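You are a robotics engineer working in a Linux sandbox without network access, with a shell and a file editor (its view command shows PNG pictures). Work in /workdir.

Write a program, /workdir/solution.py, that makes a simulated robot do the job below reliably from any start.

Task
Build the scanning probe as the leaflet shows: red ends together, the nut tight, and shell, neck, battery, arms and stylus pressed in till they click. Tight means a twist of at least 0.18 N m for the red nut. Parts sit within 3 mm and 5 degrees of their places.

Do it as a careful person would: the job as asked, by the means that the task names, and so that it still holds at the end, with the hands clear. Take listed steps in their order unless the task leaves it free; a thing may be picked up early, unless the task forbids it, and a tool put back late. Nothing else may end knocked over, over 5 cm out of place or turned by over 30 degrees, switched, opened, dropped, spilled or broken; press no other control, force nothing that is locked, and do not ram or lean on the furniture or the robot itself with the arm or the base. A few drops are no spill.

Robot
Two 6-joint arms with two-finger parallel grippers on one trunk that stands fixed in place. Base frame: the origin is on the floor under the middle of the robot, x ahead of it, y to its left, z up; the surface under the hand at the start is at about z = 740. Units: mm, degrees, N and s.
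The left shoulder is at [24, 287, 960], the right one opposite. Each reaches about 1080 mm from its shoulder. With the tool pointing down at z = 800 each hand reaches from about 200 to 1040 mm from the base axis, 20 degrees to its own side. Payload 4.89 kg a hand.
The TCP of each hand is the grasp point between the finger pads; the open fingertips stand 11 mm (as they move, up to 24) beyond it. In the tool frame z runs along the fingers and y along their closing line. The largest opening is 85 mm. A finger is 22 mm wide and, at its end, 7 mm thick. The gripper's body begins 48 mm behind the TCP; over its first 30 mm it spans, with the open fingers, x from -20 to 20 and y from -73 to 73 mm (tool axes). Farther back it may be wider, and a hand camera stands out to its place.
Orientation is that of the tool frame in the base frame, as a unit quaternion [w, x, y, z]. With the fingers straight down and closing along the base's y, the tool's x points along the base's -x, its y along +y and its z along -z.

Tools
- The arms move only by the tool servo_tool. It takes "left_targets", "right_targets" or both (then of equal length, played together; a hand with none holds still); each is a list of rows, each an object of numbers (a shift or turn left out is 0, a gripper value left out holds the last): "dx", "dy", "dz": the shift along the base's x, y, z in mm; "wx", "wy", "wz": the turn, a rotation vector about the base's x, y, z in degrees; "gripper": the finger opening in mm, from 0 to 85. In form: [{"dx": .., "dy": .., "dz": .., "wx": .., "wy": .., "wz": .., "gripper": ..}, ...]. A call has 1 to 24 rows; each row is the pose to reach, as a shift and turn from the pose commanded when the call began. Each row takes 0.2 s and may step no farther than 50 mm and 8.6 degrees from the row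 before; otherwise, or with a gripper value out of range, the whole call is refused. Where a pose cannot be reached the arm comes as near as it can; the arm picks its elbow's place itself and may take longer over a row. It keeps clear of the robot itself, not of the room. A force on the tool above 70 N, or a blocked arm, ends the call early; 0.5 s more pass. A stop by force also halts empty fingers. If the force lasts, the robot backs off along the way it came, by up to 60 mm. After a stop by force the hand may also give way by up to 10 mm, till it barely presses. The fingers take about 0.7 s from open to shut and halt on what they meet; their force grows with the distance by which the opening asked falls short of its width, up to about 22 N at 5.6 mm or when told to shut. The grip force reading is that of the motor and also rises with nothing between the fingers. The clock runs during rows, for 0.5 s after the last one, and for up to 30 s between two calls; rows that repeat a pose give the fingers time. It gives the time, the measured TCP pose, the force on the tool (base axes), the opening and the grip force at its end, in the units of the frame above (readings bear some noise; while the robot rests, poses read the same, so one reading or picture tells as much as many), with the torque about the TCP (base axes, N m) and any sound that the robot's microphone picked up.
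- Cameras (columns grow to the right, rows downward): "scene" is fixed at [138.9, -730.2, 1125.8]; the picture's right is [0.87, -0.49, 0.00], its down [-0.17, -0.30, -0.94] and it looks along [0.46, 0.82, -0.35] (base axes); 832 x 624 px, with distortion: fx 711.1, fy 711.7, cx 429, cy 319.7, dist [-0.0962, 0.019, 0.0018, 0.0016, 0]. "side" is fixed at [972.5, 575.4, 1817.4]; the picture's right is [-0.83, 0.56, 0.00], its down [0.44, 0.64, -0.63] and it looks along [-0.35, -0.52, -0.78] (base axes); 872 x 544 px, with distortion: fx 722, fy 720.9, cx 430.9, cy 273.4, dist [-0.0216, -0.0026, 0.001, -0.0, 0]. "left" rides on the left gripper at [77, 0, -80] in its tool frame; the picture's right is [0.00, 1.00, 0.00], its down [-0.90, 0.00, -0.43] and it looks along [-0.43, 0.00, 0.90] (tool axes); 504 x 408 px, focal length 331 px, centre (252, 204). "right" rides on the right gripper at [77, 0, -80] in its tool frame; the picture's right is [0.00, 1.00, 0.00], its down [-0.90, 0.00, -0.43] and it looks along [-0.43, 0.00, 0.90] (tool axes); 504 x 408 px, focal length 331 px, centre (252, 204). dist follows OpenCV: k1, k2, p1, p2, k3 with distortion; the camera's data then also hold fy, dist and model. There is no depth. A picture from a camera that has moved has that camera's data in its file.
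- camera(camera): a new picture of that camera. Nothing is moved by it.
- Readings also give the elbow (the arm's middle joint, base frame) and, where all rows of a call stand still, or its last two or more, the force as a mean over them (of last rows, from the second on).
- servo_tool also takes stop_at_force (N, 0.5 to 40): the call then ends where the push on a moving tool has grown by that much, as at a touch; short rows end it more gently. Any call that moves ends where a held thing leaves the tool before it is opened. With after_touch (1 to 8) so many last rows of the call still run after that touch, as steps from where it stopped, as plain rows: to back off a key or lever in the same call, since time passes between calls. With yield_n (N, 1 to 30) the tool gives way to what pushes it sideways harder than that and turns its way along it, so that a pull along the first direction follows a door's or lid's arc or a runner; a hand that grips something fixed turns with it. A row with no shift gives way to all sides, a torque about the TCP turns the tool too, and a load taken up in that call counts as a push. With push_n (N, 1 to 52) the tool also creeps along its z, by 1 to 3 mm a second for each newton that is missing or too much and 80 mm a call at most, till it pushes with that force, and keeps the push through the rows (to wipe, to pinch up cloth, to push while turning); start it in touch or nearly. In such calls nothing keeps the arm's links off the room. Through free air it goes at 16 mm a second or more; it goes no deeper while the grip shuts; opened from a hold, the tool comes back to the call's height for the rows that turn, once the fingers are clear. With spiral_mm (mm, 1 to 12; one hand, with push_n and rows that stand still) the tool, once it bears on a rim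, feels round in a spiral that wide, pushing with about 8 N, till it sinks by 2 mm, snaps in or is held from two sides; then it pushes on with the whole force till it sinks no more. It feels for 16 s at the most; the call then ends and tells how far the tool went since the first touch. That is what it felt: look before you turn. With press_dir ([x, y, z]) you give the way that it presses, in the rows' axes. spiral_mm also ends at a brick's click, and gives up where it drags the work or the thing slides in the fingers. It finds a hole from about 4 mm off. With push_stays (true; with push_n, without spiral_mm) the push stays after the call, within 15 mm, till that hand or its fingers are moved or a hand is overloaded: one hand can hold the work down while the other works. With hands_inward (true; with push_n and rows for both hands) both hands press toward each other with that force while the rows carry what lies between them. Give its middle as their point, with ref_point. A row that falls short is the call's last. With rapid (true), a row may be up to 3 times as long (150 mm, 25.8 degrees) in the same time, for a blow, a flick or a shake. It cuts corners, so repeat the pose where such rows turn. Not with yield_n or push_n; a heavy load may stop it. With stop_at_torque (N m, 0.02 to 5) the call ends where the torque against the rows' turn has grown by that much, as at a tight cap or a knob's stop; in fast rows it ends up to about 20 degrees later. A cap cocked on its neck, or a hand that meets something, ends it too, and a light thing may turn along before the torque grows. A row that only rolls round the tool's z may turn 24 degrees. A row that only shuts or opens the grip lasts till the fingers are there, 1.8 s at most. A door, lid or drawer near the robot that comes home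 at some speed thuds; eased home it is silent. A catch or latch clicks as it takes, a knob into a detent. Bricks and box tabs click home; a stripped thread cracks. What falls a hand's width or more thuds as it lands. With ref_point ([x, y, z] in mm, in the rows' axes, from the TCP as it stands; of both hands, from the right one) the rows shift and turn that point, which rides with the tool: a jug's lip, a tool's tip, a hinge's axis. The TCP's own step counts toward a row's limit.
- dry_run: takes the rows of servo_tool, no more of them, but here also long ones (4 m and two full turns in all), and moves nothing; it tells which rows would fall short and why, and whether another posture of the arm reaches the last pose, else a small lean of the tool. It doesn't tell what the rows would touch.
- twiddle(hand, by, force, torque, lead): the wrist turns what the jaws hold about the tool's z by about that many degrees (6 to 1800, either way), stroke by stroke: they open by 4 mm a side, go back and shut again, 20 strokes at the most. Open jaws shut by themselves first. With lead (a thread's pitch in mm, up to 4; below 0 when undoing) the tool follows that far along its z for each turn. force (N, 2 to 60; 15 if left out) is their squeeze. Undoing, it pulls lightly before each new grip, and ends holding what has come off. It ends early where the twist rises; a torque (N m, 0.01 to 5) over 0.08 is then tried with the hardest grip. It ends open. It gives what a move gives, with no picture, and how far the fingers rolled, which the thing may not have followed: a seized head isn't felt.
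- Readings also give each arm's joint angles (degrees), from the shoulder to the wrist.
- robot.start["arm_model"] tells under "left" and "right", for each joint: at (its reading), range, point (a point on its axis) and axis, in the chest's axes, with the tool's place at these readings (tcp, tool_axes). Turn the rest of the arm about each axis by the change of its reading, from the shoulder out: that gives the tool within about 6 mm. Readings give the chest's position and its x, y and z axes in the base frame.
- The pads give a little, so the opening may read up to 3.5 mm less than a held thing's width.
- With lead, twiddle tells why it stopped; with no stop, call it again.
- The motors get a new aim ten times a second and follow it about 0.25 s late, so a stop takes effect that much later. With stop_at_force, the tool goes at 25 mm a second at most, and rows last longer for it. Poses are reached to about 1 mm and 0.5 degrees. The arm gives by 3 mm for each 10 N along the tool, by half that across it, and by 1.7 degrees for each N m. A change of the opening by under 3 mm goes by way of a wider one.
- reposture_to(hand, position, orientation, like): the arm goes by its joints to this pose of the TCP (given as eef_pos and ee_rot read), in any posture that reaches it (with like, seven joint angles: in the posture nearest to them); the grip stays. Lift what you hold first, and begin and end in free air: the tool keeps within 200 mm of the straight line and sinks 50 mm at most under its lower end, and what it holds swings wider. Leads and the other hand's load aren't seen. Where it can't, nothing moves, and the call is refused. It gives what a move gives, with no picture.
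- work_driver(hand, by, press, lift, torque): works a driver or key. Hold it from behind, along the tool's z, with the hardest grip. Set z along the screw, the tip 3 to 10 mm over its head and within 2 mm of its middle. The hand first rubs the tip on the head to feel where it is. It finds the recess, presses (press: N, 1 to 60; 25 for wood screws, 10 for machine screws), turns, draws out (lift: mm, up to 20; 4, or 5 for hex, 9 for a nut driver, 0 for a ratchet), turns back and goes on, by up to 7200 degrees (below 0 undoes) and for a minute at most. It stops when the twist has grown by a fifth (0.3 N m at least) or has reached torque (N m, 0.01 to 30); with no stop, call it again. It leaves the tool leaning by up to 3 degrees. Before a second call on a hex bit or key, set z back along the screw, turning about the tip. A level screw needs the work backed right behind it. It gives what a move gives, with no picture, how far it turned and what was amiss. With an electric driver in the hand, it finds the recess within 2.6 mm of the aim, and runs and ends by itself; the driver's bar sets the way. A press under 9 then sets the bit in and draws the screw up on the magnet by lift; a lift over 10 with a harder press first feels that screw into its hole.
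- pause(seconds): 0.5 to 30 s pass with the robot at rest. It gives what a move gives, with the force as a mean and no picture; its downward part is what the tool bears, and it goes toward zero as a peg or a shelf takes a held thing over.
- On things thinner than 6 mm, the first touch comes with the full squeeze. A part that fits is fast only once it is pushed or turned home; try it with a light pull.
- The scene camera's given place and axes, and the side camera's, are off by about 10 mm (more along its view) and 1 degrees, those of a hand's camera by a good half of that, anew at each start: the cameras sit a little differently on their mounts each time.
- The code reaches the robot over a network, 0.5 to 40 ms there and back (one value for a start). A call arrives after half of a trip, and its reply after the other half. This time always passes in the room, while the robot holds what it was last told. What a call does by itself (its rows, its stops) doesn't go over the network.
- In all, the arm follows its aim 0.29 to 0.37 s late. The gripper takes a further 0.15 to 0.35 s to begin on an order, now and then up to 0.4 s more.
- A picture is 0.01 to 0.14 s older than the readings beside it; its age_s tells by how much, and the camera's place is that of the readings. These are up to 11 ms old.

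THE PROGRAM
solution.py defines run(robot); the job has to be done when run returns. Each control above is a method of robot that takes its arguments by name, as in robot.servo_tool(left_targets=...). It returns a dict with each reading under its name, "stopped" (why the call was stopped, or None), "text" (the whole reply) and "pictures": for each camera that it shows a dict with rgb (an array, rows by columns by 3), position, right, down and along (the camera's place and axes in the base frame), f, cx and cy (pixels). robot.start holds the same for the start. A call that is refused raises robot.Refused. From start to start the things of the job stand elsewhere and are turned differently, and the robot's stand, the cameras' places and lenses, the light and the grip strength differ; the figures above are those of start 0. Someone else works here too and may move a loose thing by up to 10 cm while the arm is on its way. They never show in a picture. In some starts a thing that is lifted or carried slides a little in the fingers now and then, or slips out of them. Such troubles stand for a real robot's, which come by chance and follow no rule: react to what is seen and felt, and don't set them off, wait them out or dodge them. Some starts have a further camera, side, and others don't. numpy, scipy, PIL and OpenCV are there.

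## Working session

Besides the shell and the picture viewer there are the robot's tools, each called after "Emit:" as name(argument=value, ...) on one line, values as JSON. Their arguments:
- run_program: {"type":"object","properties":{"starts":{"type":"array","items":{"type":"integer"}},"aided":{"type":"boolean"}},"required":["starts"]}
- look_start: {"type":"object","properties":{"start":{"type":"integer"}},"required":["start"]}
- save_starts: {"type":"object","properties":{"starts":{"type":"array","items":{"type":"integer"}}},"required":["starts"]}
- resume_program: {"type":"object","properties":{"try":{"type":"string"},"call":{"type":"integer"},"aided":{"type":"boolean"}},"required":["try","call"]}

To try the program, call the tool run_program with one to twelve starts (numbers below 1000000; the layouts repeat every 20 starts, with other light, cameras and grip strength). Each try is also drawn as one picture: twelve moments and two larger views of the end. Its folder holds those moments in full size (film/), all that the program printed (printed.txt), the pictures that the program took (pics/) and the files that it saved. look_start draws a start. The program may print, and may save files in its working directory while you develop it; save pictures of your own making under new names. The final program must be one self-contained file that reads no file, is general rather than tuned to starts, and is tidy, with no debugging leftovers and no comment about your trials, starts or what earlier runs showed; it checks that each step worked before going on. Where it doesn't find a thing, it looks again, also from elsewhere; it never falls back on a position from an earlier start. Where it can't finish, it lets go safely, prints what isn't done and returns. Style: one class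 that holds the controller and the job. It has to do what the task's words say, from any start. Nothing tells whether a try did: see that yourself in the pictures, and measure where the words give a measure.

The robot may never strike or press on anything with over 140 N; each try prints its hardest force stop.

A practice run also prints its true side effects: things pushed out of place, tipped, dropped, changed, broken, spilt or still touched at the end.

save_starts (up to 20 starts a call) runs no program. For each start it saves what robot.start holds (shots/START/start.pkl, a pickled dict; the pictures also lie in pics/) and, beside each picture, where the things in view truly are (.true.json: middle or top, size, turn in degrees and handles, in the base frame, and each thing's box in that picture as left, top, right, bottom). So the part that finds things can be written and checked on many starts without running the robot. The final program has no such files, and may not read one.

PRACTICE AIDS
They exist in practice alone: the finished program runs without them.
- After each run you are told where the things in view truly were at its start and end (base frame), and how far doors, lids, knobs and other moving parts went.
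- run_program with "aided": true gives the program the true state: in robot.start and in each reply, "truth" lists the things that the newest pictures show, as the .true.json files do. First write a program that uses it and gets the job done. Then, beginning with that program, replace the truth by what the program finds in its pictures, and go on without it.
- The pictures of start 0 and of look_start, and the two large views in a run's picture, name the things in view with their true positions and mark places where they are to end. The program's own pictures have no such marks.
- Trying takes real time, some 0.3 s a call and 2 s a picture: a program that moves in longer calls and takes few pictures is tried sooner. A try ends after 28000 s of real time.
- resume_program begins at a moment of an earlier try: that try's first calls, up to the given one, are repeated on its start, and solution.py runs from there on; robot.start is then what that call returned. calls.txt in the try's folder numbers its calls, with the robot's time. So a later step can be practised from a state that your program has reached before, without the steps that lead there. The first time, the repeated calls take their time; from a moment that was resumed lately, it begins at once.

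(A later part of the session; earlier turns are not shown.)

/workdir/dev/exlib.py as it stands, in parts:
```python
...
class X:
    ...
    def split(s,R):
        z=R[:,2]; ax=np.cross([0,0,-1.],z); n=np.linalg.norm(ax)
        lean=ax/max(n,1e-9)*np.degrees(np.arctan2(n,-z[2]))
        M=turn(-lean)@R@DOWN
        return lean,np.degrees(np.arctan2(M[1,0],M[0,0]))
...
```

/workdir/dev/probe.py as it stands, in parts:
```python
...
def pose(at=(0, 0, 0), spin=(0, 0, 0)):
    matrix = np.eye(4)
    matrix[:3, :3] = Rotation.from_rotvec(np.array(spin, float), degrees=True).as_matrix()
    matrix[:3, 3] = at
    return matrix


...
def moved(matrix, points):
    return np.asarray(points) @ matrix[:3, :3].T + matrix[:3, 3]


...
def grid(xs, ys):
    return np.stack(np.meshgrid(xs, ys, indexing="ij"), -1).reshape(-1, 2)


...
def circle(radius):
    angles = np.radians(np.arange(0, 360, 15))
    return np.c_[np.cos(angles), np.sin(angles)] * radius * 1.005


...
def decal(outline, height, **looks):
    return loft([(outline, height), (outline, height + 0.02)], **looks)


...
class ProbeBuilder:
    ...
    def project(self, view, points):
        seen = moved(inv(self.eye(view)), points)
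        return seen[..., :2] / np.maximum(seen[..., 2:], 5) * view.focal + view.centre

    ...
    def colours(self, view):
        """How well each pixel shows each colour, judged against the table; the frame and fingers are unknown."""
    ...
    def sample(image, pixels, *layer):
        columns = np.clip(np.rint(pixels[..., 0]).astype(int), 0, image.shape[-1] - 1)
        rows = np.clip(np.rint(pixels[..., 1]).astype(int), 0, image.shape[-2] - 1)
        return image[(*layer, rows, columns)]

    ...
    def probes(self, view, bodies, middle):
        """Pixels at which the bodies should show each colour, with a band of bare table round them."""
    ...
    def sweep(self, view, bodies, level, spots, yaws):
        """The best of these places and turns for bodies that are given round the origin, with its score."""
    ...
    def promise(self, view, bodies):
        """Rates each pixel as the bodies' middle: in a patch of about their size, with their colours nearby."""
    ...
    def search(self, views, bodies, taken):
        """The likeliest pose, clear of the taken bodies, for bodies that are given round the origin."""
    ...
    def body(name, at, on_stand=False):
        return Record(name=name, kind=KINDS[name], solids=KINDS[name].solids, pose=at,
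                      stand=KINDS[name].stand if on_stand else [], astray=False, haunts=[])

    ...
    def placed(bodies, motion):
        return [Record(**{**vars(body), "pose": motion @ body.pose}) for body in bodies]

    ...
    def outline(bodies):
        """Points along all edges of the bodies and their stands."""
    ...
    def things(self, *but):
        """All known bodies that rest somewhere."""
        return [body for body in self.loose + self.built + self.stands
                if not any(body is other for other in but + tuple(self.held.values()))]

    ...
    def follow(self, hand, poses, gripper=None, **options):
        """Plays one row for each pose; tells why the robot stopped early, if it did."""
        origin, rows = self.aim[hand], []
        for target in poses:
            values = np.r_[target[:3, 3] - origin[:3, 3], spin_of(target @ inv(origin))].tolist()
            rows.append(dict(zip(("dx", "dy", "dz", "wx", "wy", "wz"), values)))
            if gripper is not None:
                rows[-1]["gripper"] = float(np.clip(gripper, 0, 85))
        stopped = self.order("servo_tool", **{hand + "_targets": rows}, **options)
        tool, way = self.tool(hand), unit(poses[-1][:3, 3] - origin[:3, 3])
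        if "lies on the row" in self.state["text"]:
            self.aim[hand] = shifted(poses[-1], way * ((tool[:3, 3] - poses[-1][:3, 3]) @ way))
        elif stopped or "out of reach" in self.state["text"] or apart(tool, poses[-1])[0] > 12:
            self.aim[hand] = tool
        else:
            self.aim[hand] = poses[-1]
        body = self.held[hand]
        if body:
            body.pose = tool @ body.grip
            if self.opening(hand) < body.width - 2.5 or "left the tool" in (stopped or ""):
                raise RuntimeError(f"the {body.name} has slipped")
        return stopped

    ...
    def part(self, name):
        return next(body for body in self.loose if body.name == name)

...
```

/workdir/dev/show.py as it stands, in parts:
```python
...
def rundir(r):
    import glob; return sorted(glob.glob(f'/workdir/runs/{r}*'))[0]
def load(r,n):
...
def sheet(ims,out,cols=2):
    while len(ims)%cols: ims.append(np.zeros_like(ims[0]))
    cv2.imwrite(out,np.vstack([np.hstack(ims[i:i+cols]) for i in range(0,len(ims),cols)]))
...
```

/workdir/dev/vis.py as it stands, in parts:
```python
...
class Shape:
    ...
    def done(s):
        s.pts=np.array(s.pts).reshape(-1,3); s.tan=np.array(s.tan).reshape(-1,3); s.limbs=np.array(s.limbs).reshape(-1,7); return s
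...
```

```bash
cd /workdir/runs/014_start137; sed -n 420,462p log.txt | sed "s/{'stop_at_force': np.float64(\([0-9.]\{3\}\)[0-9]*)}/G\1/" | cut -c1-200; cd ../014_start136; grep -n "heard: pop" -B4 -A8 log.txt | sed "s/{'stop_at_force': np.float64(\([0-9.]\{3\}\)[0-9]*)}/G\1/" | cut -c1-200; grep -n "heard" log.txt | awk '{print $1,$2}' | tr '\n' ' '
```

```text
 385.5      > check_grip nut
 385.5       fit 39 nut 1 0.89 [457.7 111.8 915.1] y-0.6 d [-0.1  0.1  0.4] [ 0.  -0.7  0. ]
 385.5      fit 39 base 7 0.81 [457.6  79.2 740. ] y-90.7 d [ 0.2  0.  -0. ] [ 0.  0. -0.]
 385.5      fit 39 hub 1 0.86 [458.1 111.5 863.7] y-0.6 d [0.1 0.  0.1] [ 0.  0. -0.]
 385.5     > feel_in left 14.4
 388.2      . l  [457.9 112.  930.2] [-0.1  0.5 -0.6] n6 gNone err [0.3 0.5 0.1] 0.2 F [ 0.1 -0.2 -0.2] T [-0.01, -0.04, -0.02] w 26.6 {'stop_at_force': 6}
 390.1      . l  [457.7 111.7 923.5] [-0.2  0.5 -0.6] n6 gNone err [ 0.1  0.2 -0.1] 0.3 F [-0.2 -0.5  0. ] T [0.0, 0.01, 0.0] w 26.6 {'stop_at_force': 7}
 390.1     > press left 0
 391.7      . l  [457.9 111.4 920.2] [-0.   0.5 -0.6] n5 gNone err [ 0.3 -0.   2.5] 0.1 F [-2.6 -1.9  6.2] T [0.06, -0.02, -0.01] w 26.6 G6.8 heard: pop stopped in row 5 (left hand): the force on the 
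 392.9      . l  [457.7 111.5 922.6] [-0.1  0.3 -0.6] n2 gNone err [ 0.7  0.4 -0.2] 0.3 F [0.1 0.  0.6] T [0.01, 0.0, -0.02] w 26.6 
 392.9     < press 1.03
 392.9    < insert True
 392.9    > let_go left 60
 394.2     . l  [457.8 111.5 922.6] [-0.2  0.5 -0.6] n1 g38.6 err [ 0.8  0.4 -0.2] 0.3 F [-0.1 -0.1 -0.4] T [0.05, -0.02, -0.02] w 38.6 
 395.9     . l  [457.7 111.8 983.3] [-0.2  0.5 -0.6] n5 gNone err [0.  0.7 0.5] 0.3 F [ 0.1 -0.1 -0.3] T [-0.02, -0.02, -0.02] w 38.6 
 395.9    > find_work left
 395.9     LOOK 40 left shell [458.0, 71.0, 783.0] -91.0 neck [459.0, 111.0, 850.0] -91.0 hub [459.0, 112.0, 875.0] 89.0 nut [459.0, 112.0, 902.0] 108.0
 395.9     fit 40 base 7 0.77 [457.5  79.3 740. ] y-90.6 d [-0.2  0.1  0. ] [-0.  -0.   0.1]
 395.9     fit 40 hub 2 0.80 [458.3 111.7 863.7] y-0.6 d [0.5 0.1 0.1] [-0.   0.  -0.1]
 395.9    > proud nut
 395.9     fit 40 nut 1 0.87 [458.4 111.7 892.6] y-0.6 d [0.1 0.  0.4] [-0.1 -0.  -0. ]
 395.9    < proud 6.91
 395.9   > tighten_nut 
 395.9    > turn_work 270
 395.9    > hold_work right 56
 399.8     . l  [ 420.   480.4 1018.3] [-0.1 -0.2 -0.2] n12 g85 err [ 0.   0.4 -1.7] 0.3 F [ 0.2  0.5 -0.1] T [0.01, -0.02, -0.01] w 85.4 
 404.3     . r  [456.1  -2.  840.8] [ -0.1 -34.7  89.3] n19 g85 err [-0.4  1.1 -0.4] 0.3 F [ 0.5  0.2 -0.3] T [0.0, -0.01, -0.02] w 85.4 
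 404.3     > find_work right
 404.3      LOOK 41 right shell [458.0, 71.0, 783.0] -91.0 neck [459.0, 111.0, 850.0] -91.0 hub [459.0, 112.0, 875.0] 89.0 nut [459.0, 112.0, 902.0] 108.0
 404.3      fit 41 base 7 0.60 [458.2  79.9 740.1] y-90.8 d [0.7 0.6 0. ] [ 0.  -0.  -0.2]
 404.3      fit 41 hub 2 0.00 [458.6 112.2 863.7] y-0.8 d [0. 0. 0.] [0. 0. 0.]
 406.3     . r  [457.4  10.8 824.5] [ -0.1 -34.7  89.3] n4 g70 err [ 0.3  1.8 -0.3] 0.3 F [ 0.3 -0.5 -0.8] T [-0.03, -0.03, 0.01] w 69.8 
 408.9     . r  [457.3  33.3 791.1] [ -0.1 -34.7  89.3] n10 gNone err [-0.1  1.4 -1. ] 0.3 F [-0.1  0.1 -0.1] T [-0.01, 0.0, 0.01] w 69.8 {'stop_at_force': 6}
 411.1     . r  [457.4  33.1 791.2] [ -0.2 -34.6  89.2] n1 g0 err [-0.   1.2 -0.9] 0.4 F [ 0.1 -0.1 -0.1] T [0.0, -0.02, 0.01] w 55.9 
 414.2    . l  [459.5 111.4 964.9] [ -0.1  -0.  -19.7] n12 g41 err [ 0.9 -0.8 -0.2] 0.3 F [-0.2  0.8  0.6] T [-0.02, 0.0, 0.01] w 40.9  heard: snap
 417.1    . l  [458.6 111.8 921. ] [ -0.1   0.1 -20.1] n11 gNone err [ 0.  -0.4  0.9] 0.2 F [-0.1 -0.1 -0.1] T [0.01, -0.03, 0.01] w 40.9 {'stop_at_force': 6}
 484.2    . l twiddle [458.7 111.7 918.7] [   0.5   -0.4 -170.5]  F [ 0. -0. -0.] T [0.0, -0.03, 0.01] w 39.8 {'by': 1800, 'lead': 1.25, 'torque': 0.26} fingers rolled: 1050.0 strokes: 7
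 550.0    . l twiddle [458.8 111.6 915.6] [   0.    -0.  -170.4]  F [ 0.2 -0.1 -0.1] T [0.01, 0.01, 0.03] w 39.8 {'by': 1800, 'lead': 1.25, 'torque': 0.26} fingers rolled: 900.0 strokes: 6
 585.6    . l twiddle [458.6 111.2 914.7] [-0.   0.7 -2.7]  F [0.1 0.1 0.1] T [0.03, 0.0, -0.01] w 39.0 {'by': 1800, 'lead': 1.25, 'torque': 0.26} fingers rolled: 227.0 strokes: 4 stopped: the twist a
 585.6    > let_go left 60
 586.9     . l  [458.6 111.2 914.7] [-0.   0.7 -2.7] n1 g51.0 err [0. 0. 0.] 0.0 F [ 0.2 -0.1  0.1] T [0.03, 0.02, -0.02] w 50.7 
 588.6     . l  [459.4 112.  974.9] [-0.   0.7 -2.7] n5 gNone err [0.1 0.8 0.2] 0.0 F [ 0.6 -0.3  0.8] T [0.02, -0.01, 0.05] w 50.7 
 588.6    > let_go right 60
269: 259.5 312: 296.1 361: 349.0 553: 695.1 629: 768.5 704: 839.4 780: 914.3 886:1034.7 . 
```

```bash
cd /workdir/dev; cat > t_moves.py <<'E'
import pickle,glob,sys,numpy as np
for d in sorted(sum((glob.glob(f'/workdir/runs/{r}_*') for r in sys.argv[1:]),[])):
    st=pickle.load(open(d+'/start.pkl','rb')); first={}; out=[]; done=set()
    for t in st.get('truth',[]): first.setdefault(t['name'],[]).append(np.array(t['centre']))
    for f in sorted(glob.glob(d+'/v*.pkl')):
        v=pickle.load(open(f,'rb'))
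        for t in v['truth']:
            n=t['name']; c=np.array(t['centre'])
            if n=='target arm' or n in done: continue
            if n not in first: first[n]=[c]
            if np.linalg.norm(c-first[n][0])>3:
                done.add(n)
                if abs(c[2]-first[n][0][2])<3 and not any(b[0] in n for b in v['built']): out.append(f"{n} {first[n][0]}->{c} view {f[-7:-4]} t {v['state']['time']:.0f}")
    print(d[-12:],out)
E
python3 t_moves.py 011 012 014; sed -n 1,200p /workdir/runs/013_start133/log.txt | grep -c . 
```

```text
011_start120 []
011_start121 ['camera module [502. -78. 755.]->[ 548. -123.  755.] view 023 t 190']
011_start122 ['grey battery [647. 366. 753.]->[700. 432. 753.] view 032 t 308']
011_start123 []
012_start124 []
012_start125 []
012_start126 []
012_start127 []
014_start134 []
014_start135 []
014_start136 []
014_start137 []
199
```

```bash
cd /workdir
python3 - <<'E'
import pickle,glob,re,collections
C=collections.Counter()
for f in glob.glob('/workdir/runs/01[134]*/v*.pkl')[::1]:
    t=pickle.load(open(f,'rb'))['state']['text']
    for l in t.split('\n'):
        if not l.startswith(('time','left_','right_','chest','left joints','right joints')): C[re.sub(r'-?\d+\.?\d*','N',l)[:400]]+=1
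for k,v in C.most_common(8): print(v,k)
E
grep -rh "lies on the row" runs/*/printed.txt runs/*/log.txt | head -2 | cut -c1-700; grep -rhi "dry" runs/00*/printed.txt | head -5 | cut -c1-500; grep -h "can't reach" -B1 runs/013*/log.txt | grep " \. " | cut -c1-290 | head -12
```

```text
   NOTE 24.4 ["stopped in row 1 (right hand): the force on the tool changed by as much as was asked; the commanded pose now lies on the row's line, as far along as the tool got"]
set t 24.4 p [419.6, -20.3, 762.6] w [ 0.25  0.   90.08] F [1.0, -1.1, -2.8] None T [0.04, 0.02, -0.01] open 55.9 21.8 stopped in row 1 (right hand): the force on the tool changed by as much as was asked; the commanded pose now lies on the row's line, as far along as the tool got
 305.6     . r  [391.7 148.9 773.6] [-0.1 62.8 53.5] n5 gNone err [-24.9 -33.8 -21.9] 0.3 F [0.6 0.  0.1] T [-0.03, 0.03, -0.02] w 42.1  right hand out of reach, approached as far as the arm can: row 2 (row 2: joint 3 at its end (1 is at the shoul
 666.7     . r  [ 657.9  165.6 1004.8] [0.2 9.5 8.3] n11 g85 err [ -2.    1.3 -45.2] 9.4 F [-0.6 -0.2  0.3] T [0.03, 0.0, 0.03] w 84.7  right hand out of reach, approached as far as the arm can: row 8 (row 8: joint 3 at its end (1 is at the shoul
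 538.6   . r  [314.2 231.8 836. ] [ -0.1 -25.3 -41.7] n5 g85 err [  4.7 -45.   29.1] 3.0 F [ 0.1  0.3 -0.2] T [-0.02, 0.01, 0.04] w 84.8  right hand out of reach, approached as far as the arm can: row 1 (row 1: the arm would meet the other arm; sho
 755.0     . l  [ 570.7 -121.7  789.7] [-0.1 62.8 10.1] n5 gNone err [-11.1  -0.6  -3.7] 0.3 F [-0.1  0.1  0.4] T [0.03, -0.02, -0.01] w 42.0  left hand out of reach, approached as far as the arm can: row 4 (row 4: joint 3 at its end (1 is at the should
 815.8     . r  [506.2 121.9 784.3] [-0.2 63.  88.8] n5 gNone err [ -0.8 -47.4 -23.2] 0.2 F [ 0.  -0.4  0.9] T [-0.01, 0.01, 0.0] w 34.7  right hand out of reach, approached as far as the arm can: row 2 (row 2: joint 3 at its end (1 is at the shoul
 550.4     . l  [543.5 -34.8 775.7] [  0.1  63.  -26.6] n5 gNone err [-31.   15.4 -17.3] 0.2 F [-0.3 -0.6 -0.3] T [0.04, 0.01, 0.03] w 42.1  left hand out of reach, approached as far as the arm can: row 2 (row 2: joint 3 at its end (1 is at the should
 621.9    . r  [375.   46.6 809.2] [  0.  63. 175.] n5 gNone err [-0.3 -0.5 26.3] 0.2 F [ 0.   0.1 -0.1] T [0.03, 0.0, -0.04] w 34.0  right hand out of reach, approached as far as the arm can: row 3 (row 3: the arm would meet the robot's body; 
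 625.1    . r  [375.1  46.6 809.4] [  0.1  63.  175.2] n4 gNone err [-15.3  14.4  26.4] 0.1 F [ 0.2 -1.3 -0.2] T [-0.04, 0.0, -0.01] w 34.0  right hand out of reach, approached as far as the arm can: row 1 (row 1: the arm would meet the robot's body; 
```

```bash
cd /workdir/runs; for r in 013_start132 013_start133; do echo $r; awk '/refind [0-9]+ neck/{if(!f){f=1;next}} f' $r/log.txt | grep "DROP\|TRUTH\|search\|rescue\|refind\|OK \|! pick\|take False" | grep -v "TRUTH target arm.* 763.\] -90" | sed 's/ d \[.*//; s/RuntimeError//; s/  */ /g; s/\.\] /] /g' | cut -c1-105 | awk '{k=$2$3$4} k!=p{print} {p=k}' | head -75; done
```

```text
013_start132
 92.6 LOOK 15 left
 92.6 refind 15 shell 0.68 [702.2 329.8 740. ] y99.2
 111.8 DROP shell height 69
 119.2 TRUTH scanner shell [443. 70. 765] -22.0 tilt 0
 119.2 LOOK 16 left
 119.2 search shell 0.65 [434. 73.3 740. ] y-22.4 up [-0. -0. 1.]
 119.2 search shell 0.39 [439.3 96.4 767.7] y-23.3 up [ 0. 1. -0.]
 119.2 search shell 0.35 [421.1 52. 767.7] y-21.5 up [-0. -1. -0.]
 119.2 search shell 0.03 [261.7 171.3 809.8] y179.7 up [1. 0. 0.]
 119.2 search shell 0.50 [430.4 72.4 791.5] y-21.9 up [ 0. -0. -1.]
 127.8 LOOK 17 left
 127.8 refind 17 shell 0.64 [434.2 73.5 740. ] y-22.5
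 147.8 OK shell
 147.8 TRUTH scanner shell [434. -5. 765] -42.0 tilt 0
 147.8 LOOK 18 left
 155.2 LOOK 19 right
 155.2 refind 19 hub 0.67 [ 466.8 -164.8 740. ] y4.3
 171.0 DROP hub height 120
 177.9 TRUTH target hub [ 443. -224. 751] 163.0 tilt 0
 177.9 LOOK 20 right
 177.9 search hub 0.63 [ 442.2 -224.1 740. ] y73.3 up [-0. -0. 1.]
 177.9 search hub 0.48 [ 443.3 -220.2 762.9] y-16.0 up [-0. 1. -0.]
 182.3 LOOK 21 right
 182.3 refind 21 hub 0.85 [ 442.3 -223.5 740. ] y-16.9
 201.2 OK hub
 201.2 LOOK 22 right
 203.6 LOOK 23 right
 203.6 refind 23 stylus 0.74 [ 623.7 -185.4 764.2] y0.0
 219.2 DROP stylus height 112
 226.2 TRUTH probe stylus [314. -96. 748] -107.0 tilt 90
 226.2 LOOK 24 right
 226.2 search stylus 0.61 [ 351.6 -106.6 748.1] y-15.7 up [ 0. -0. 1.]
 231.8 LOOK 25 right
 231.8 refind 25 stylus 0.72 [ 351.9 -107.5 748.1] y-17.1
 251.8 OK stylus
 251.8 TRUTH probe stylus [ 370. -125. 748] -67.0 tilt 90
 251.8 LOOK 26 right
 256.6 LOOK 27 right
 256.6 refind 27 arm 0.56 [747.1 -4.9 763.4] y-0.2
 272.1 DROP arm height 87
 279.2 TRUTH target arm [578. -65. 749] 107.0 tilt 90
 279.2 LOOK 28 right
 279.2 search arm 0.61 [621. -51.8 748.9] y16.7 up [0. 0. 1.]
 284.5 LOOK 29 right
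 284.5 refind 29 arm 0.56 [622.3 -51.2 748.9] y16.6
 305.1 OK arm
 305.1 TRUTH target arm [578. -30. 749] -174.0 tilt 90
 305.1 LOOK 30 right
 313.5 LOOK 31 left
 313.5 refind 31 neck 0.67 [793.7 250.1 740. ] y-42.7
 330.6 DROP neck height 83
 337.4 TRUTH scanner neck [546. 247. 754] 91.0 tilt 90
 337.4 LOOK 32 left
 337.4 search neck 0.28 [513.1 249.6 740. ] y19.5 up [0. 0. 1.]
 337.4 search neck 0.71 [494.3 246.6 754.4] y91.3 up [-0. 1. 0.]
 337.4 rescue neck left 263.4 [494.3 246.6 754.4] y91.3 up [-0. 1. 0] -> [1. 0. 0.]
 344.5 LOOK 33 left
 344.5 refind 33 neck 0.54 [494.9 246.4 754.4] y91.4
 349.2 < take False
 349.2 rescue neck left 263.4 [494.9 246.4 754.4] y91.4 up [-0. 1. -0] -> [ 1. 0. -0.]
 351.3 LOOK 34 left
 351.3 refind 34 neck 0.40 [496.7 246.8 754.4] y90.8
 356.0 < take False
 356.0 rescue neck left 263.4 [496.7 246.8 754.4] y90.8 up [-0. 1. 0] -> [1. 0. 0.]
 358.2 TRUTH scanner neck [551. 246. 754] 90.0 tilt 90
 358.2 LOOK 35 left
 358.2 refind 35 neck 0.40 [498.8 247.8 754.4] y89.4
 362.9 < take False
 362.9 rescue neck left 258.3 [498.8 247.8 754.4] y89.4 up [-0. 1. 0] -> [1. 0. 0.]
 364.9 LOOK 36 left
 364.9 refind 36 neck 0.41 [501. 248. 754.4] y88.7
 369.6 < take False
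 369.6 rescue neck left 258.3 [501. 248. 754.4] y88.7 up [-0. 1. 0] -> [1. 0. 0.]
 371.4 LOOK 37 left
 371.4 refind 37 neck 0.50 [502.7 248. 754.4] y88.8
013_start133
 107.0 LOOK 15 right
 107.0 refind 15 nut 0.84 [ 835.5 -171.5 740. ] y-0.0
 119.6 DROP nut height 49
 126.8 TRUTH red nut [ 626. -236. 748] -142.0 tilt 0
 126.8 LOOK 16 right
 126.8 search nut 0.69 [ 625.4 -235.9 740. ] y0.0 up [0. 0. 1.]
 126.8 search nut 0.42 [ 615. -236.8 753.6] y94.9 up [ 0. 1. -0.]
 126.8 search nut 0.53 [ 632.9 -235.6 745.7] y-88.6 up [0. 0.7 0.7]
 126.8 search nut 0.44 [ 627. -236.1 756.8] y0.0 up [-0. -0. -1.]
 131.6 LOOK 17 right
 131.6 refind 17 nut 0.77 [ 625.1 -236.3 740. ] y60.0
 151.1 OK nut
 151.1 TRUTH red nut [ 566. -226. 748] 158.0 tilt 0
 151.1 LOOK 18 right
 158.0 LOOK 19 left
 158.0 refind 19 neck 0.66 [670.6 94.3 740. ] y-56.7
 172.7 DROP neck height 88
 179.4 TRUTH scanner neck [724. 111. 790] -95.0 tilt 0
 179.4 LOOK 20 left
 179.4 search neck 0.55 [724.4 110.3 740. ] y-8.8 up [ 0. -0. 1.]
 179.4 search neck 0.27 [694.6 112.2 754.4] y86.6 up [-0. 1. 0.]
 183.0 LOOK 21 left
 183.0 refind 21 neck 0.65 [724.1 110.6 740. ] y-4.4
 203.0 OK neck
 203.0 TRUTH scanner neck [671. 104. 790] -115.0 tilt 0
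 203.0 LOOK 22 left
 210.5 LOOK 23 right
 210.5 refind 23 arm 0.25 [ 795.9 -152.9 763.4] y2.7
 213.2 LOOK 24 right
 213.2 search arm 0.44 [ 802.6 -154.2 748.9] y0.1 up [-0. 0. 1.]
 213.2 rescue arm right 283.7 [ 802.6 -154.2 748.9] y0.1 up [-0. 0. 1] -> [-0. -0. 1.]
 220.2 LOOK 25 right
 220.2 refind 25 arm 0.28 [ 802.1 -155.4 748.9] y-0.2
 222.9 ! pick_up ('the right hand was stopped: stopped in row 4 (right hand): the held thing left the too
 228.9 TRUTH target arm [ 740. -155. 764] -91.0 tilt 97
 228.9 LOOK 26 right
 228.9 refind 26 stylus 0.73 [ 673.4 -335.3 764.2] y0.1
 242.5 DROP stylus height 53
 249.6 TRUTH probe stylus [ 372. -233. 748] 91.0 tilt 90
 249.6 LOOK 27 right
 249.6 search stylus 0.62 [ 410.8 -233.2 748.1] y0.3 up [0. 0. 1.]
 253.5 LOOK 28 right
 253.5 refind 28 stylus 0.69 [ 411.6 -232.4 748.1] y0.6
 272.3 OK stylus
 272.3 TRUTH probe stylus [ 430. -222. 748] -89.0 tilt 90
 272.3 LOOK 29 right
 275.1 LOOK 30 right
 275.1 refind 30 hub 0.67 [ 657.1 -191.6 740. ] y17.4
 290.9 DROP hub height 121
 297.9 TRUTH target hub [ 452. -202. 751] 119.0 tilt 0
 297.9 TRUTH probe stylus [ 388. -544. 748] 82.0 tilt 90
 297.9 LOOK 31 right
 297.9 search hub 0.70 [ 451.2 -202.5 740. ] y29.2 up [0. 0. 1.]
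 297.9 search hub 0.28 [ 443.1 -183.5 762.9] y22.6 up [-0. 1. 0.]
 297.9 rescue hub right 59.7 [ 451.2 -202.5 740. ] y29.2 up [0. 0. 1] -> [-0. 0. 1.]
 302.9 LOOK 32 right
 302.9 refind 32 hub 0.83 [ 450.5 -202.7 740. ] y29.5
 323.0 TRUTH target hub [ 446. -119. 751] 119.0 tilt 0
 323.0 LOOK 33 right
 323.0 refind 33 hub 0.78 [ 445.5 -119.1 740. ] y29.3
 341.4 OK hub
 341.4 LOOK 34 right
 348.8 LOOK 35 left
 348.8 refind 35 shell 0.62 [785.3 160.1 740. ] y-95.5
 365.6 DROP shell height 117
 372.8 TRUTH scanner shell [471. 122. 765] -5.0 tilt 0
 372.8 LOOK 36 left
 372.8 search shell 0.55 [462.8 121.7 740. ] y-4.2 up [0. 0. 1.]
 372.8 search shell 0.22 [463.3 149. 767.7] y-8.0 up [0. 1. 0.]
 372.8 search shell 0.33 [458.2 98.2 767.7] y-2.7 up [ 0. -1. 0.]
 372.8 search shell 0.04 [317.9 261.5 809.8] y-124.6 up [ 1. -0. 0.]
 372.8 search shell 0.38 [461.1 123.3 791.5] y-6.4 up [ 0. -0. -1.]
 381.2 LOOK 37 left
 381.2 refind 37 shell 0.63 [463.7 122.2 740. ] y-5.1
 400.9 OK shell
```

```bash
cd /workdir/runs; awk '$1>=337.4 && $1<=350' 013_start132/log.txt | grep " \. " | cut -c1-200; cd ../dev; grep -h "LOOK" -A1 ../runs/013_start13[123]/log.txt | grep -i "refind [0-9]* \(board\|camera\)" | cut -c1-90 | head -30; grep "TRUTH.*\(board\|camera\)" ../runs/013_start13[123]/log.txt | cut -c9-110
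```

```text
 337.4     . l  [ 474.   282.6 1049. ] [-0.1 14.3 -0. ] n7 g85 err [-1.  -2.4 -1. ] 0.3 F [-0.5  0.5 -0.4] T [0.0, 0.01, 0.01] w 85.4 
 344.5   . l  [531.4 255.4 807.8] [  0.1 -27.2 -88.6] n20 g85 err [-0.5  1.7 -0.9] 0.3 F [ 0.9 -0.4 -0.2] T [-0.02, -0.04, 0.0] w 85.4 
 346.2    . l  [532.5 254.8 795.4] [  0.1 -27.1 -88.6] n4 g67.9 err [-0.   1.2 -0.3] 0.1 F [ 0.3 -0.6  0. ] T [-0.01, 0.05, -0.01] w 68.3 
 347.7    . l  [532.  253.6 785.3] [  0.1 -27.1 -88.6] n8 gNone err [-0.5 -0.  18.6] 0.1 F [-0.2  0.2  0.1] T [0.01, 0.01, -0.03] w 68.3 {'stop_at_force': 8} stopped in row 5 (left hand): the force on
 349.2    . l  [530.9 252.3 811.4] [  0.1 -27.1 -88.6] n4 gNone err [-1.1 -1.3  0.7] 0.0 F [0.1 0.3 0.3] T [-0.02, 0.02, -0.03] w 68.3 
 177.1   refind 20 camera 0.81 [551.1 100.5 740. ] y14.0 d [ 0.6 -0.3  0. ] [ 0.   0.  -0.
 208.0   refind 22 camera 0.14 [575.4 108.2 755. ] y85.1 d [-0.7 -0.   0.3] [0.  2.8 0. ]
 226.3   refind 24 camera 0.11 [575.2 109.2 755. ] y83.3 d [ 0.7 -0.   0.5] [ 0.  -3.1  0.
 244.5   refind 26 camera 0.16 [575.2 108.9 755. ] y84.1 d [ 0.4 -0.   0.9] [ 0.  -2.2  0.
 262.7   refind 28 camera 0.12 [582.5 109.3 755. ] y80.2 d [ 0.7 -0.   7.9] [ 0.  -2.4  0.
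 280.8   refind 30 camera 0.50 [590.9 107.5 770.4] y-6.4 d [2.4 0.1 0. ] [-0.   0.  -0.3]
 314.5   refind 31 board 0.68 [540.8 251.1 744. ] y-89.9 d [ 0.1  0.5 -0. ] [0.  0.  0.1]
 348.3   refind 33 board 0.56 [432.2 139.5 742.2] y44.8 d [0.  0.1 0.2] [0.2 0.  0. ]
 380.7   refind 34 board 0.71 [460.6 188.3 756.9] y-56.3 d [ 1.7  0.  -1.6] [-0.  -0.2  0.
 406.8   refind 35 board 0.80 [461.9 179.2 740. ] y-75.8 d [ 1.2  1.7 -0. ] [0.  0.  0.3]
 546.4   refind 54 board 0.65 [589.3 352.6 744. ] y-90.5 d [0.1 0.3 0. ] [-0.  -0.   2.6]
 574.4   refind 56 board 0.72 [363.4 166.7 740. ] y-110.2 d [-1.3  0.6 -0. ] [ 0.   0.  -1
 595.4   refind 58 camera 0.65 [455.9 413.3 740. ] y-25.7 d [-0.   0.3 -0. ] [-0.  -0.  -0
 630.0   refind 60 camera 0.12 [320.9 196.7 755. ] y-149.4 d [ 1.4  0.  -0. ] [-0.  -1.6  
 641.6   refind 62 camera 0.22 [314.8 209.  770.4] y23.2 d [ 0.1  0.1 -0. ] [0.  0.  0.1]
 656.5   refind 64 camera 0.38 [315.6 209.5 770.4] y28.7 d [-0.2  0.9 -0. ] [0.  0.  1.3]
 691.3   refind 65 camera 0.57 [ 532.1 -143.2  755. ] y-129.4 d [-1.5  0.  -0.1] [ 0.   0.
 728.2   refind 66 camera 0.45 [ 507.  -148.8  755. ] y112.8 d [-0.  -0.4  0.5] [ 0.4 -0. 
 471.0   refind 49 camera 0.71 [560.3 -58.5 740. ] y-10.8 d [0.4 0.3 0. ] [-0.  -0.  -0.3]
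 499.7   refind 51 camera 0.15 [ 483.3 -176.4  755. ] y-56.7 d [ 0.9 -0.  -1.2] [0.  0.1 0
 508.4   refind 53 camera 0.00 [ 471.5 -184.2  740. ] y33.8 d [ 1.  -0.6 -0. ] [-0.  -0.  
 525.5   refind 55 camera 0.68 [ 470.1 -185.8  770.4] y34.2 d [-0.1  1.5 -0. ] [ 0. -0. -1
 557.5   refind 56 board 0.75 [639.7 200.8 744. ] y-88.8 d [ 0.9 -0.5  0. ] [ 0.  -0.   0.
 607.2   refind 62 board 0.61 [322.8 216.3 742.2] y-1.4 d [ 0.   1.  -0.2] [-0.2 -0.  -0. 
013_start131/log.txt: 196.0     TRUTH camera module [589. 108. 755.] -96.0 tilt 0
013_start131/log.txt: 314.5   TRUTH camera module [370. 120. 755.] 144.0 tilt 90
013_start131/log.txt: 334.3     TRUTH circuit board [428. 124. 742.] 72.0 tilt 90
013_start131/log.txt: 380.7   TRUTH circuit board [445. 179. 757.] -56.0 tilt 90
013_start131/log.txt: 406.8   TRUTH circuit board [461. 180. 755.] -76.0 tilt 180
013_start132/log.txt: 570.0     TRUTH circuit board [364. 166. 756.] -111.0 tilt 0
013_start132/log.txt: 592.6  TRUTH circuit board [371. 164. 756.] -110.0 tilt 0
013_start132/log.txt: 618.8     TRUTH camera module [315. 209. 755.] 2.0 tilt 90
013_start132/log.txt: 691.3   TRUTH camera module [ 520. -135.  755.] -40.0 tilt 90
013_start132/log.txt: 728.2   TRUTH camera module [ 505. -135.  755.] -80.0 tilt 0
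013_start133/log.txt: 494.6     TRUTH camera module [ 471. -185.  755.] 34.0 tilt 180
013_start133/log.txt: 557.5   TRUTH camera module [504. -14. 755.] 153.0 tilt 90
013_start133/log.txt: 579.5     TRUTH circuit board [339. 221. 742.] 20.0 tilt 90
013_start133/log.txt: 638.3   TRUTH circuit board [772. -54. 780.] 124.0 tilt 117
013_start133/log.txt: 662.2     TRUTH circuit board [597. -12. 742.] 25.0 tilt 90
```

```bash
cd /workdir/dev; cat > t_crop.py <<'E'
from show import *
ims=[]
for x in sys.argv[2:]:
    r,n,name=x.split(':'); b,v=load(r,int(n)); ts=[t for t in v.truth if name in t['name']]
    if not ts: print('none',x); continue
    t=ts[0]; c=b.project(v,np.array(t['centre'],float)); d=norm(np.array(t['centre'])-v.camera[:3,3]); half=float(os.environ.get('H',32))*v.focal/d
    M=np.float32([[160/half,0,160-c[0]*160/half],[0,160/half,160-c[1]*160/half]])
    im=cv2.warpAffine(np.uint8(255*(v.rgb/255.)**0.75),M,(320,320),flags=cv2.INTER_CUBIC)[...,::-1].copy()
    cv2.putText(im,f"{r[-3:]}:{n} tilt {t.get('tilt')} yaw {t['yaw']}",(3,14),0,0.5,(255,255,255),1); ims.append(im)
sheet(ims,sys.argv[1],int(os.environ.get('C',5)))
E
python3 t_crop.py /tmp/m.png 013_start131:{21,22,30}:camera 013_start132:{59,60,62,64,65,66}:camera 013_start133:{50,51,55}:camera 013_start131:{31,32,33,34,35}:board 013_start133:{57,62}:board 013_start132:56:board
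```

```text
(no output)
```

View /tmp/m.png

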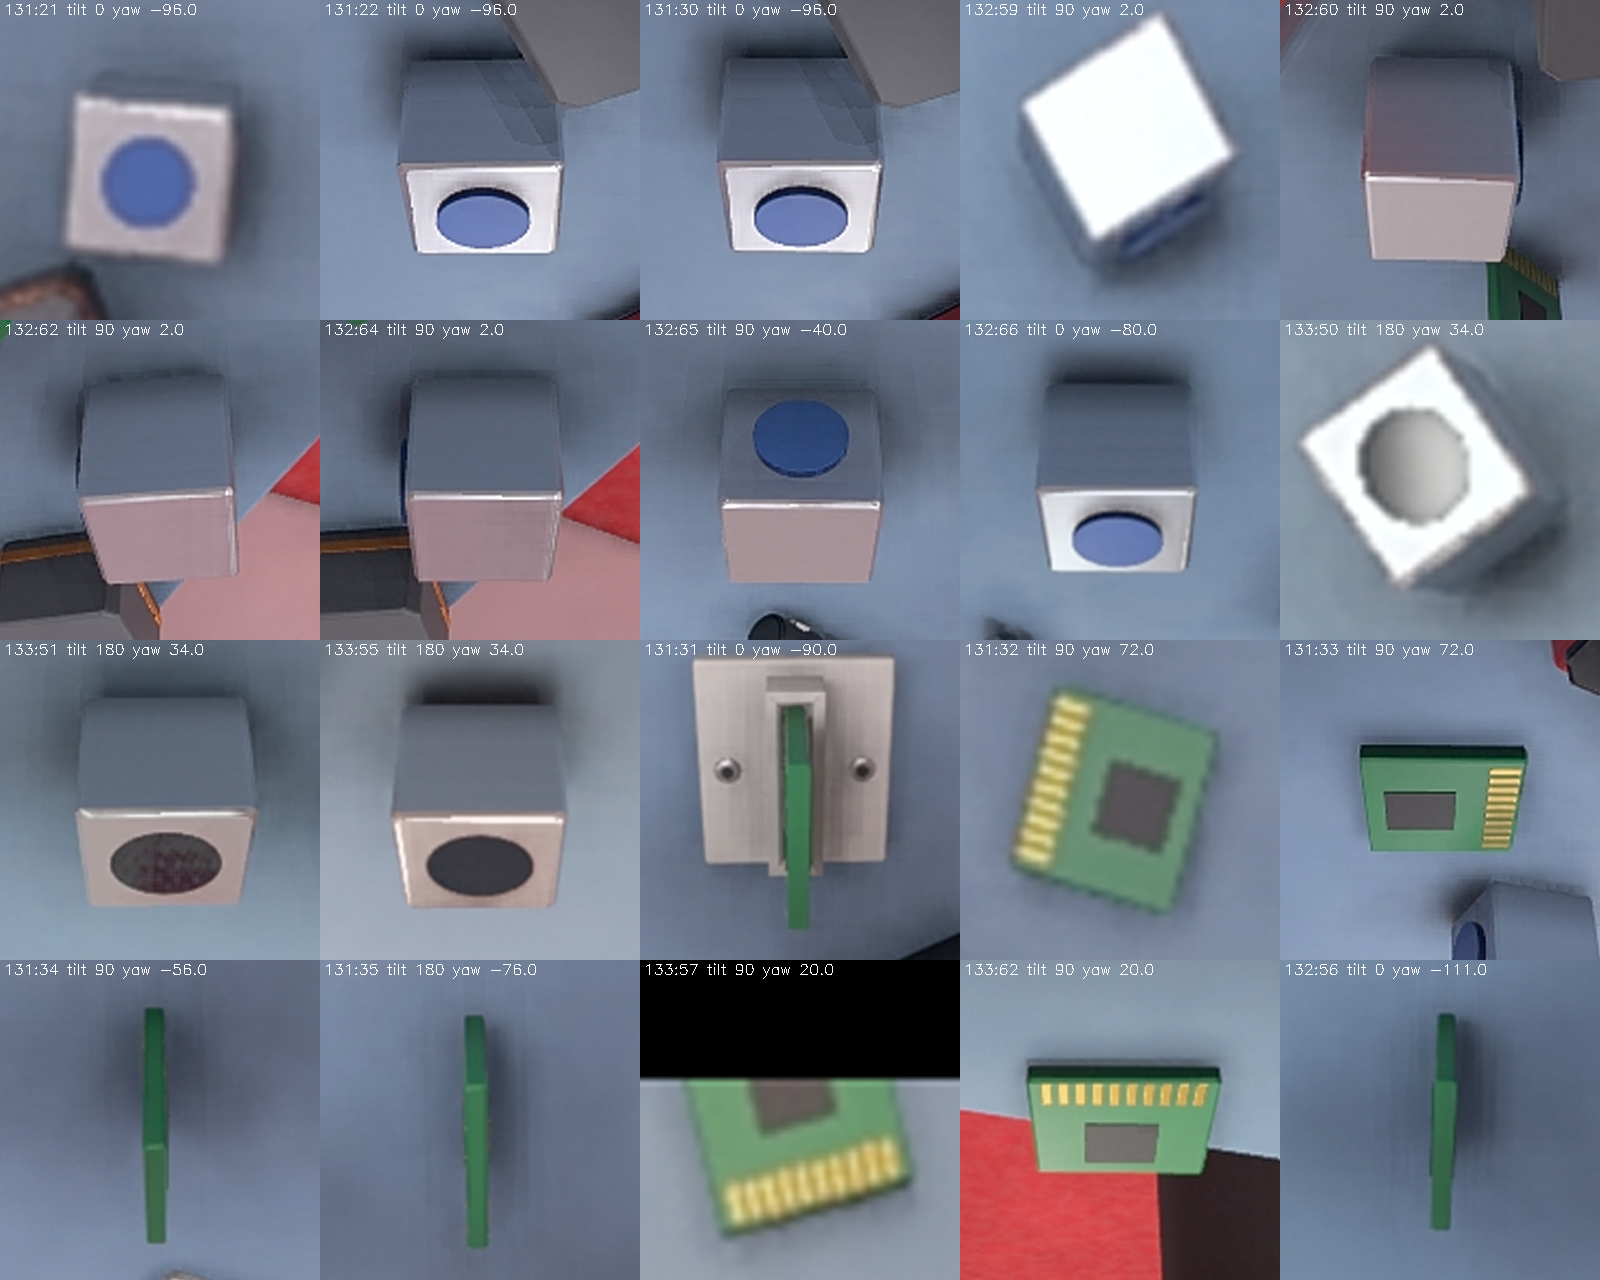

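```bash
cd /workdir/dev; cat > t_nose.py <<'E'
from show import *
import re
np.set_printoptions(precision=2,suppress=True)
for r in ('014_start134','014_start136','014_start137','012_start124'):
    log=open(rundir(r)+'/log.txt').read(); ns=[]
    # views: right hand holding stylus, and the hold_work view before the nut is tightened
    for f in sorted(__import__('glob').glob(rundir(r)+'/v*.pkl')):
        d=pickle.load(open(f,'rb'))
        if any(h[0]=='stylus' for h in d['held'].values()): ns.append(int(f[-7:-4])); break
    m=re.search(r'tighten_nut.*?LOOK (\d+) right',log,re.S); ns.append(int(m.group(1)))
    for n in ns:
        b,v=load(r,n); sh=[o for o in b.built if o.name=='shell'][0]
        for name,sol in (('hole',[decal(circle(3.6),85.2,at=(0,0,24.5),spin=LYING)]),('ring',[decal(circle(4.5),85.2,at=(0,0,24.5),spin=LYING)]),('box',[box(17.4,24.1,12.5,36.5,0.9,0.9,0.9,at=(76.5,0,0))])):
            o=Record(name=name,solids=sol,stand=[],pose=sh.pose.copy())
            s=b.fit([v],[o],(0.02,1,3,.01,.01,.01),sh.pose,[x for x in b.held.values() if x],reaches=(2,1.5,1.2))
            print(r,n,name,round(s,2),(inv(sh.pose)@o.pose)[:3,3],'dir',moved(inv(sh.pose),b.eye(v)[:3,3]).round())
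E
python3 t_nose.py
cat > t_a.py <<'E'
from show import *
b,v=load('014_start135',47); arm=b.part('arm'); others=b.things(arm)
here=pose((*arm.pose[:2,3],TABLE)); steps=np.arange(-12,13,1.5); level=0.3*TABLE+0.7*b.outline([arm])[:,2].max()
near=b.sweep(v,b.placed([arm],inv(here)),level,here[:2,3]+grid(steps,steps),np.arange(-8,9,4)); print(near.score,near.spot,near.yaw,arm.pose[:3,3])
for R in ((6,3,2),(12,6,3,2)):
  c=b.placed([arm],pose()); print(b.fit([v],c,ON_TABLE,None,others,R),c[0].pose[:3,3])
b,v=load('014_start134',8); b.tint=load('014_start134',9)[0].tint
vs=[load('014_start134',n)[1] for n in range(1,9)]
for v in vs: print(v.hand,b.project(v,np.array([834,122,770.])).round(),end=' ')
print(); m=b.search(vs,[b.body('laser',pose())],[]); print(m.score,m.bodies[0].pose[:3,3])
E
python3 t_a.py; C=4 H=60 python3 t_crop.py /tmp/m.png 014_start134:{2,3,7,8,10,11,15,16}:laser
```

```text
014_start134 76 hole 0.38 [-0.    0.02  0.27] dir [233.  -1.  79.]
014_start134 76 ring 0.63 [-0.    0.01 -0.23] dir [233.  -1.  79.]
014_start134 76 box 0.57 [ 0.  -0.  -0.4] dir [233.  -1.  79.]
014_start134 49 hole 0.33 [ 0.   -0.02  0.06] dir [190.  -1. 112.]
014_start134 49 ring 0.68 [-0.   -0.14 -0.71] dir [190.  -1. 112.]
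014_start134 49 box 0.65 [ 0.   -0.23 -0.58] dir [190.  -1. 112.]
014_start136 68 hole 0.52 [-0.   -0.34  0.15] dir [235.  -0.  73.]
014_start136 68 ring 0.58 [-0.   -0.39  0.18] dir [235.  -0.  73.]
014_start136 68 box 0.58 [-0.  -0.   0.1] dir [235.  -0.  73.]
014_start136 41 hole 0.44 [0.   0.06 0.09] dir [190.   3. 106.]
014_start136 41 ring 0.28 [-0.   -0.17  0.31] dir [190.   3. 106.]
014_start136 41 box 0.61 [ 0.    0.2  -0.46] dir [190.   3. 106.]
014_start137 68 hole 0.46 [-0.    0.15  0.36] dir [233.   4.  67.]
014_start137 68 ring 0.62 [-0.    0.16 -0.6 ] dir [233.   4.  67.]
014_start137 68 box 0.58 [ 0.   -0.   -0.68] dir [233.   4.  67.]
014_start137 41 hole 0.39 [-0.    0.26  0.15] dir [188.   3. 101.]
014_start137 41 ring 0.69 [-0.    0.19  0.38] dir [188.   3. 101.]
014_start137 41 box 0.69 [ 0.    0.29 -0.15] dir [188.   3. 101.]
012_start124 64 hole 0.41 [-0.   -0.19  0.14] dir [231.   1.  73.]
012_start124 64 ring 0.63 [-0.   -0.09 -0.29] dir [231.   1.  73.]
012_start124 64 box 0.58 [ 0.   0.  -0.4] dir [231.   1.  73.]
012_start124 41 hole 0.33 [ 0.    0.23 -0.84] dir [186.   1. 106.]
012_start124 41 ring 0.31 [ 0.    0.04 -0.58] dir [186.   1. 106.]
012_start124 41 box 0.51 [0.   0.31 0.19] dir [186.   1. 106.]
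0.6865171 [744.64749639 -54.58353536] 4 [744.64749639 -51.58353536 763.40249634]
0.2222222222222222 [744.52248619 -51.61884462 763.40292309]
0.5076923076923077 [747.38073543 -54.46930485 763.40194438]
left [ 98. 443.] left [ 82. 294.] left [261. 293.] left [261. 443.] right [582. 441.] right [620. 293.] right [439. 294.] right [421. 443.] 
0.2847529860103832 [579.20326592  58.61349312 739.99993933]
```

View /tmp/m.png

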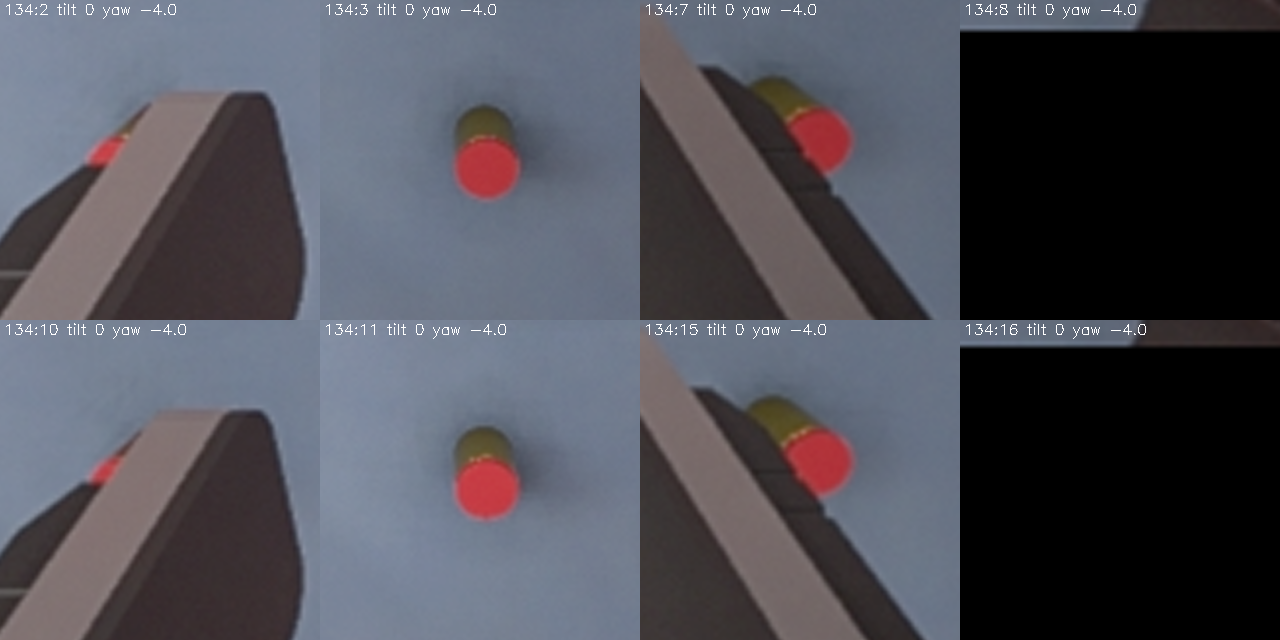

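```bash
cd /workdir/dev; cat > t_a.py <<'E'
from show import *
for n in (3,11):
    b,v=load('014_start134',n); b.tint=load('014_start134',9)[0].tint
    L=[b.body('laser',pose())]; spots=np.array([830,124.])+grid(np.arange(-9,10,1.5),np.arange(-9,10,1.5))
    m=b.sweep(v,L,761,spots,[0]); print(m.score,m.spot)
    F=b.placed(L,pose((*m.spot,TABLE))); pr=b.probes(v,F,np.r_[m.spot,761]); print({c:(len(p),round(float(b.sample(b.colours(v),p,c).mean()),2)) for c,p in pr.items()})
    print(b.fit([v],F,UNTURNED,reaches=(4,2)), b.sample(b.promise(v,L),b.project(v,np.r_[m.spot,761])))
    m=b.search([v],L,[]); print(m.score,m.bodies[0].pose[:3,3])
E
python3 t_a.py
```

```text
0.592456 [824.  125.5]
{1: (56, 0.74), 5: (50, 0.76)}
0.7111111111111111 0.35968637
0.17453420162200928 [576.31831252  69.67216079 740.00004515]
0.9554545 [831.5 124. ]
{1: (57, 0.98), 5: (50, 1.0)}
0.6666666666666666 0.60451186
0.6361618041992188 [830.01763895 123.87928895 740.00003904]
```

```bash
cd /workdir/dev; cat > t_a.py <<'E'
from show import *
ims=[]
for n in (3,11):
    b,v=load('014_start134',n); b.tint=load('014_start134',9)[0].tint; M=b.colours(v)
    ims.append(v.rgb[...,::-1].copy()); ims.append(np.uint8(255*np.dstack([M[BARE],M[YELLOW],M[RED]])))
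    L=[b.body('laser',pose())]; ims.append(np.uint8(255*np.clip(np.dstack([b.promise(v,L)]*3),0,1)))
sheet(ims,'/tmp/m.png',3)
E
python3 t_a.py
```

```text
(no output)
```

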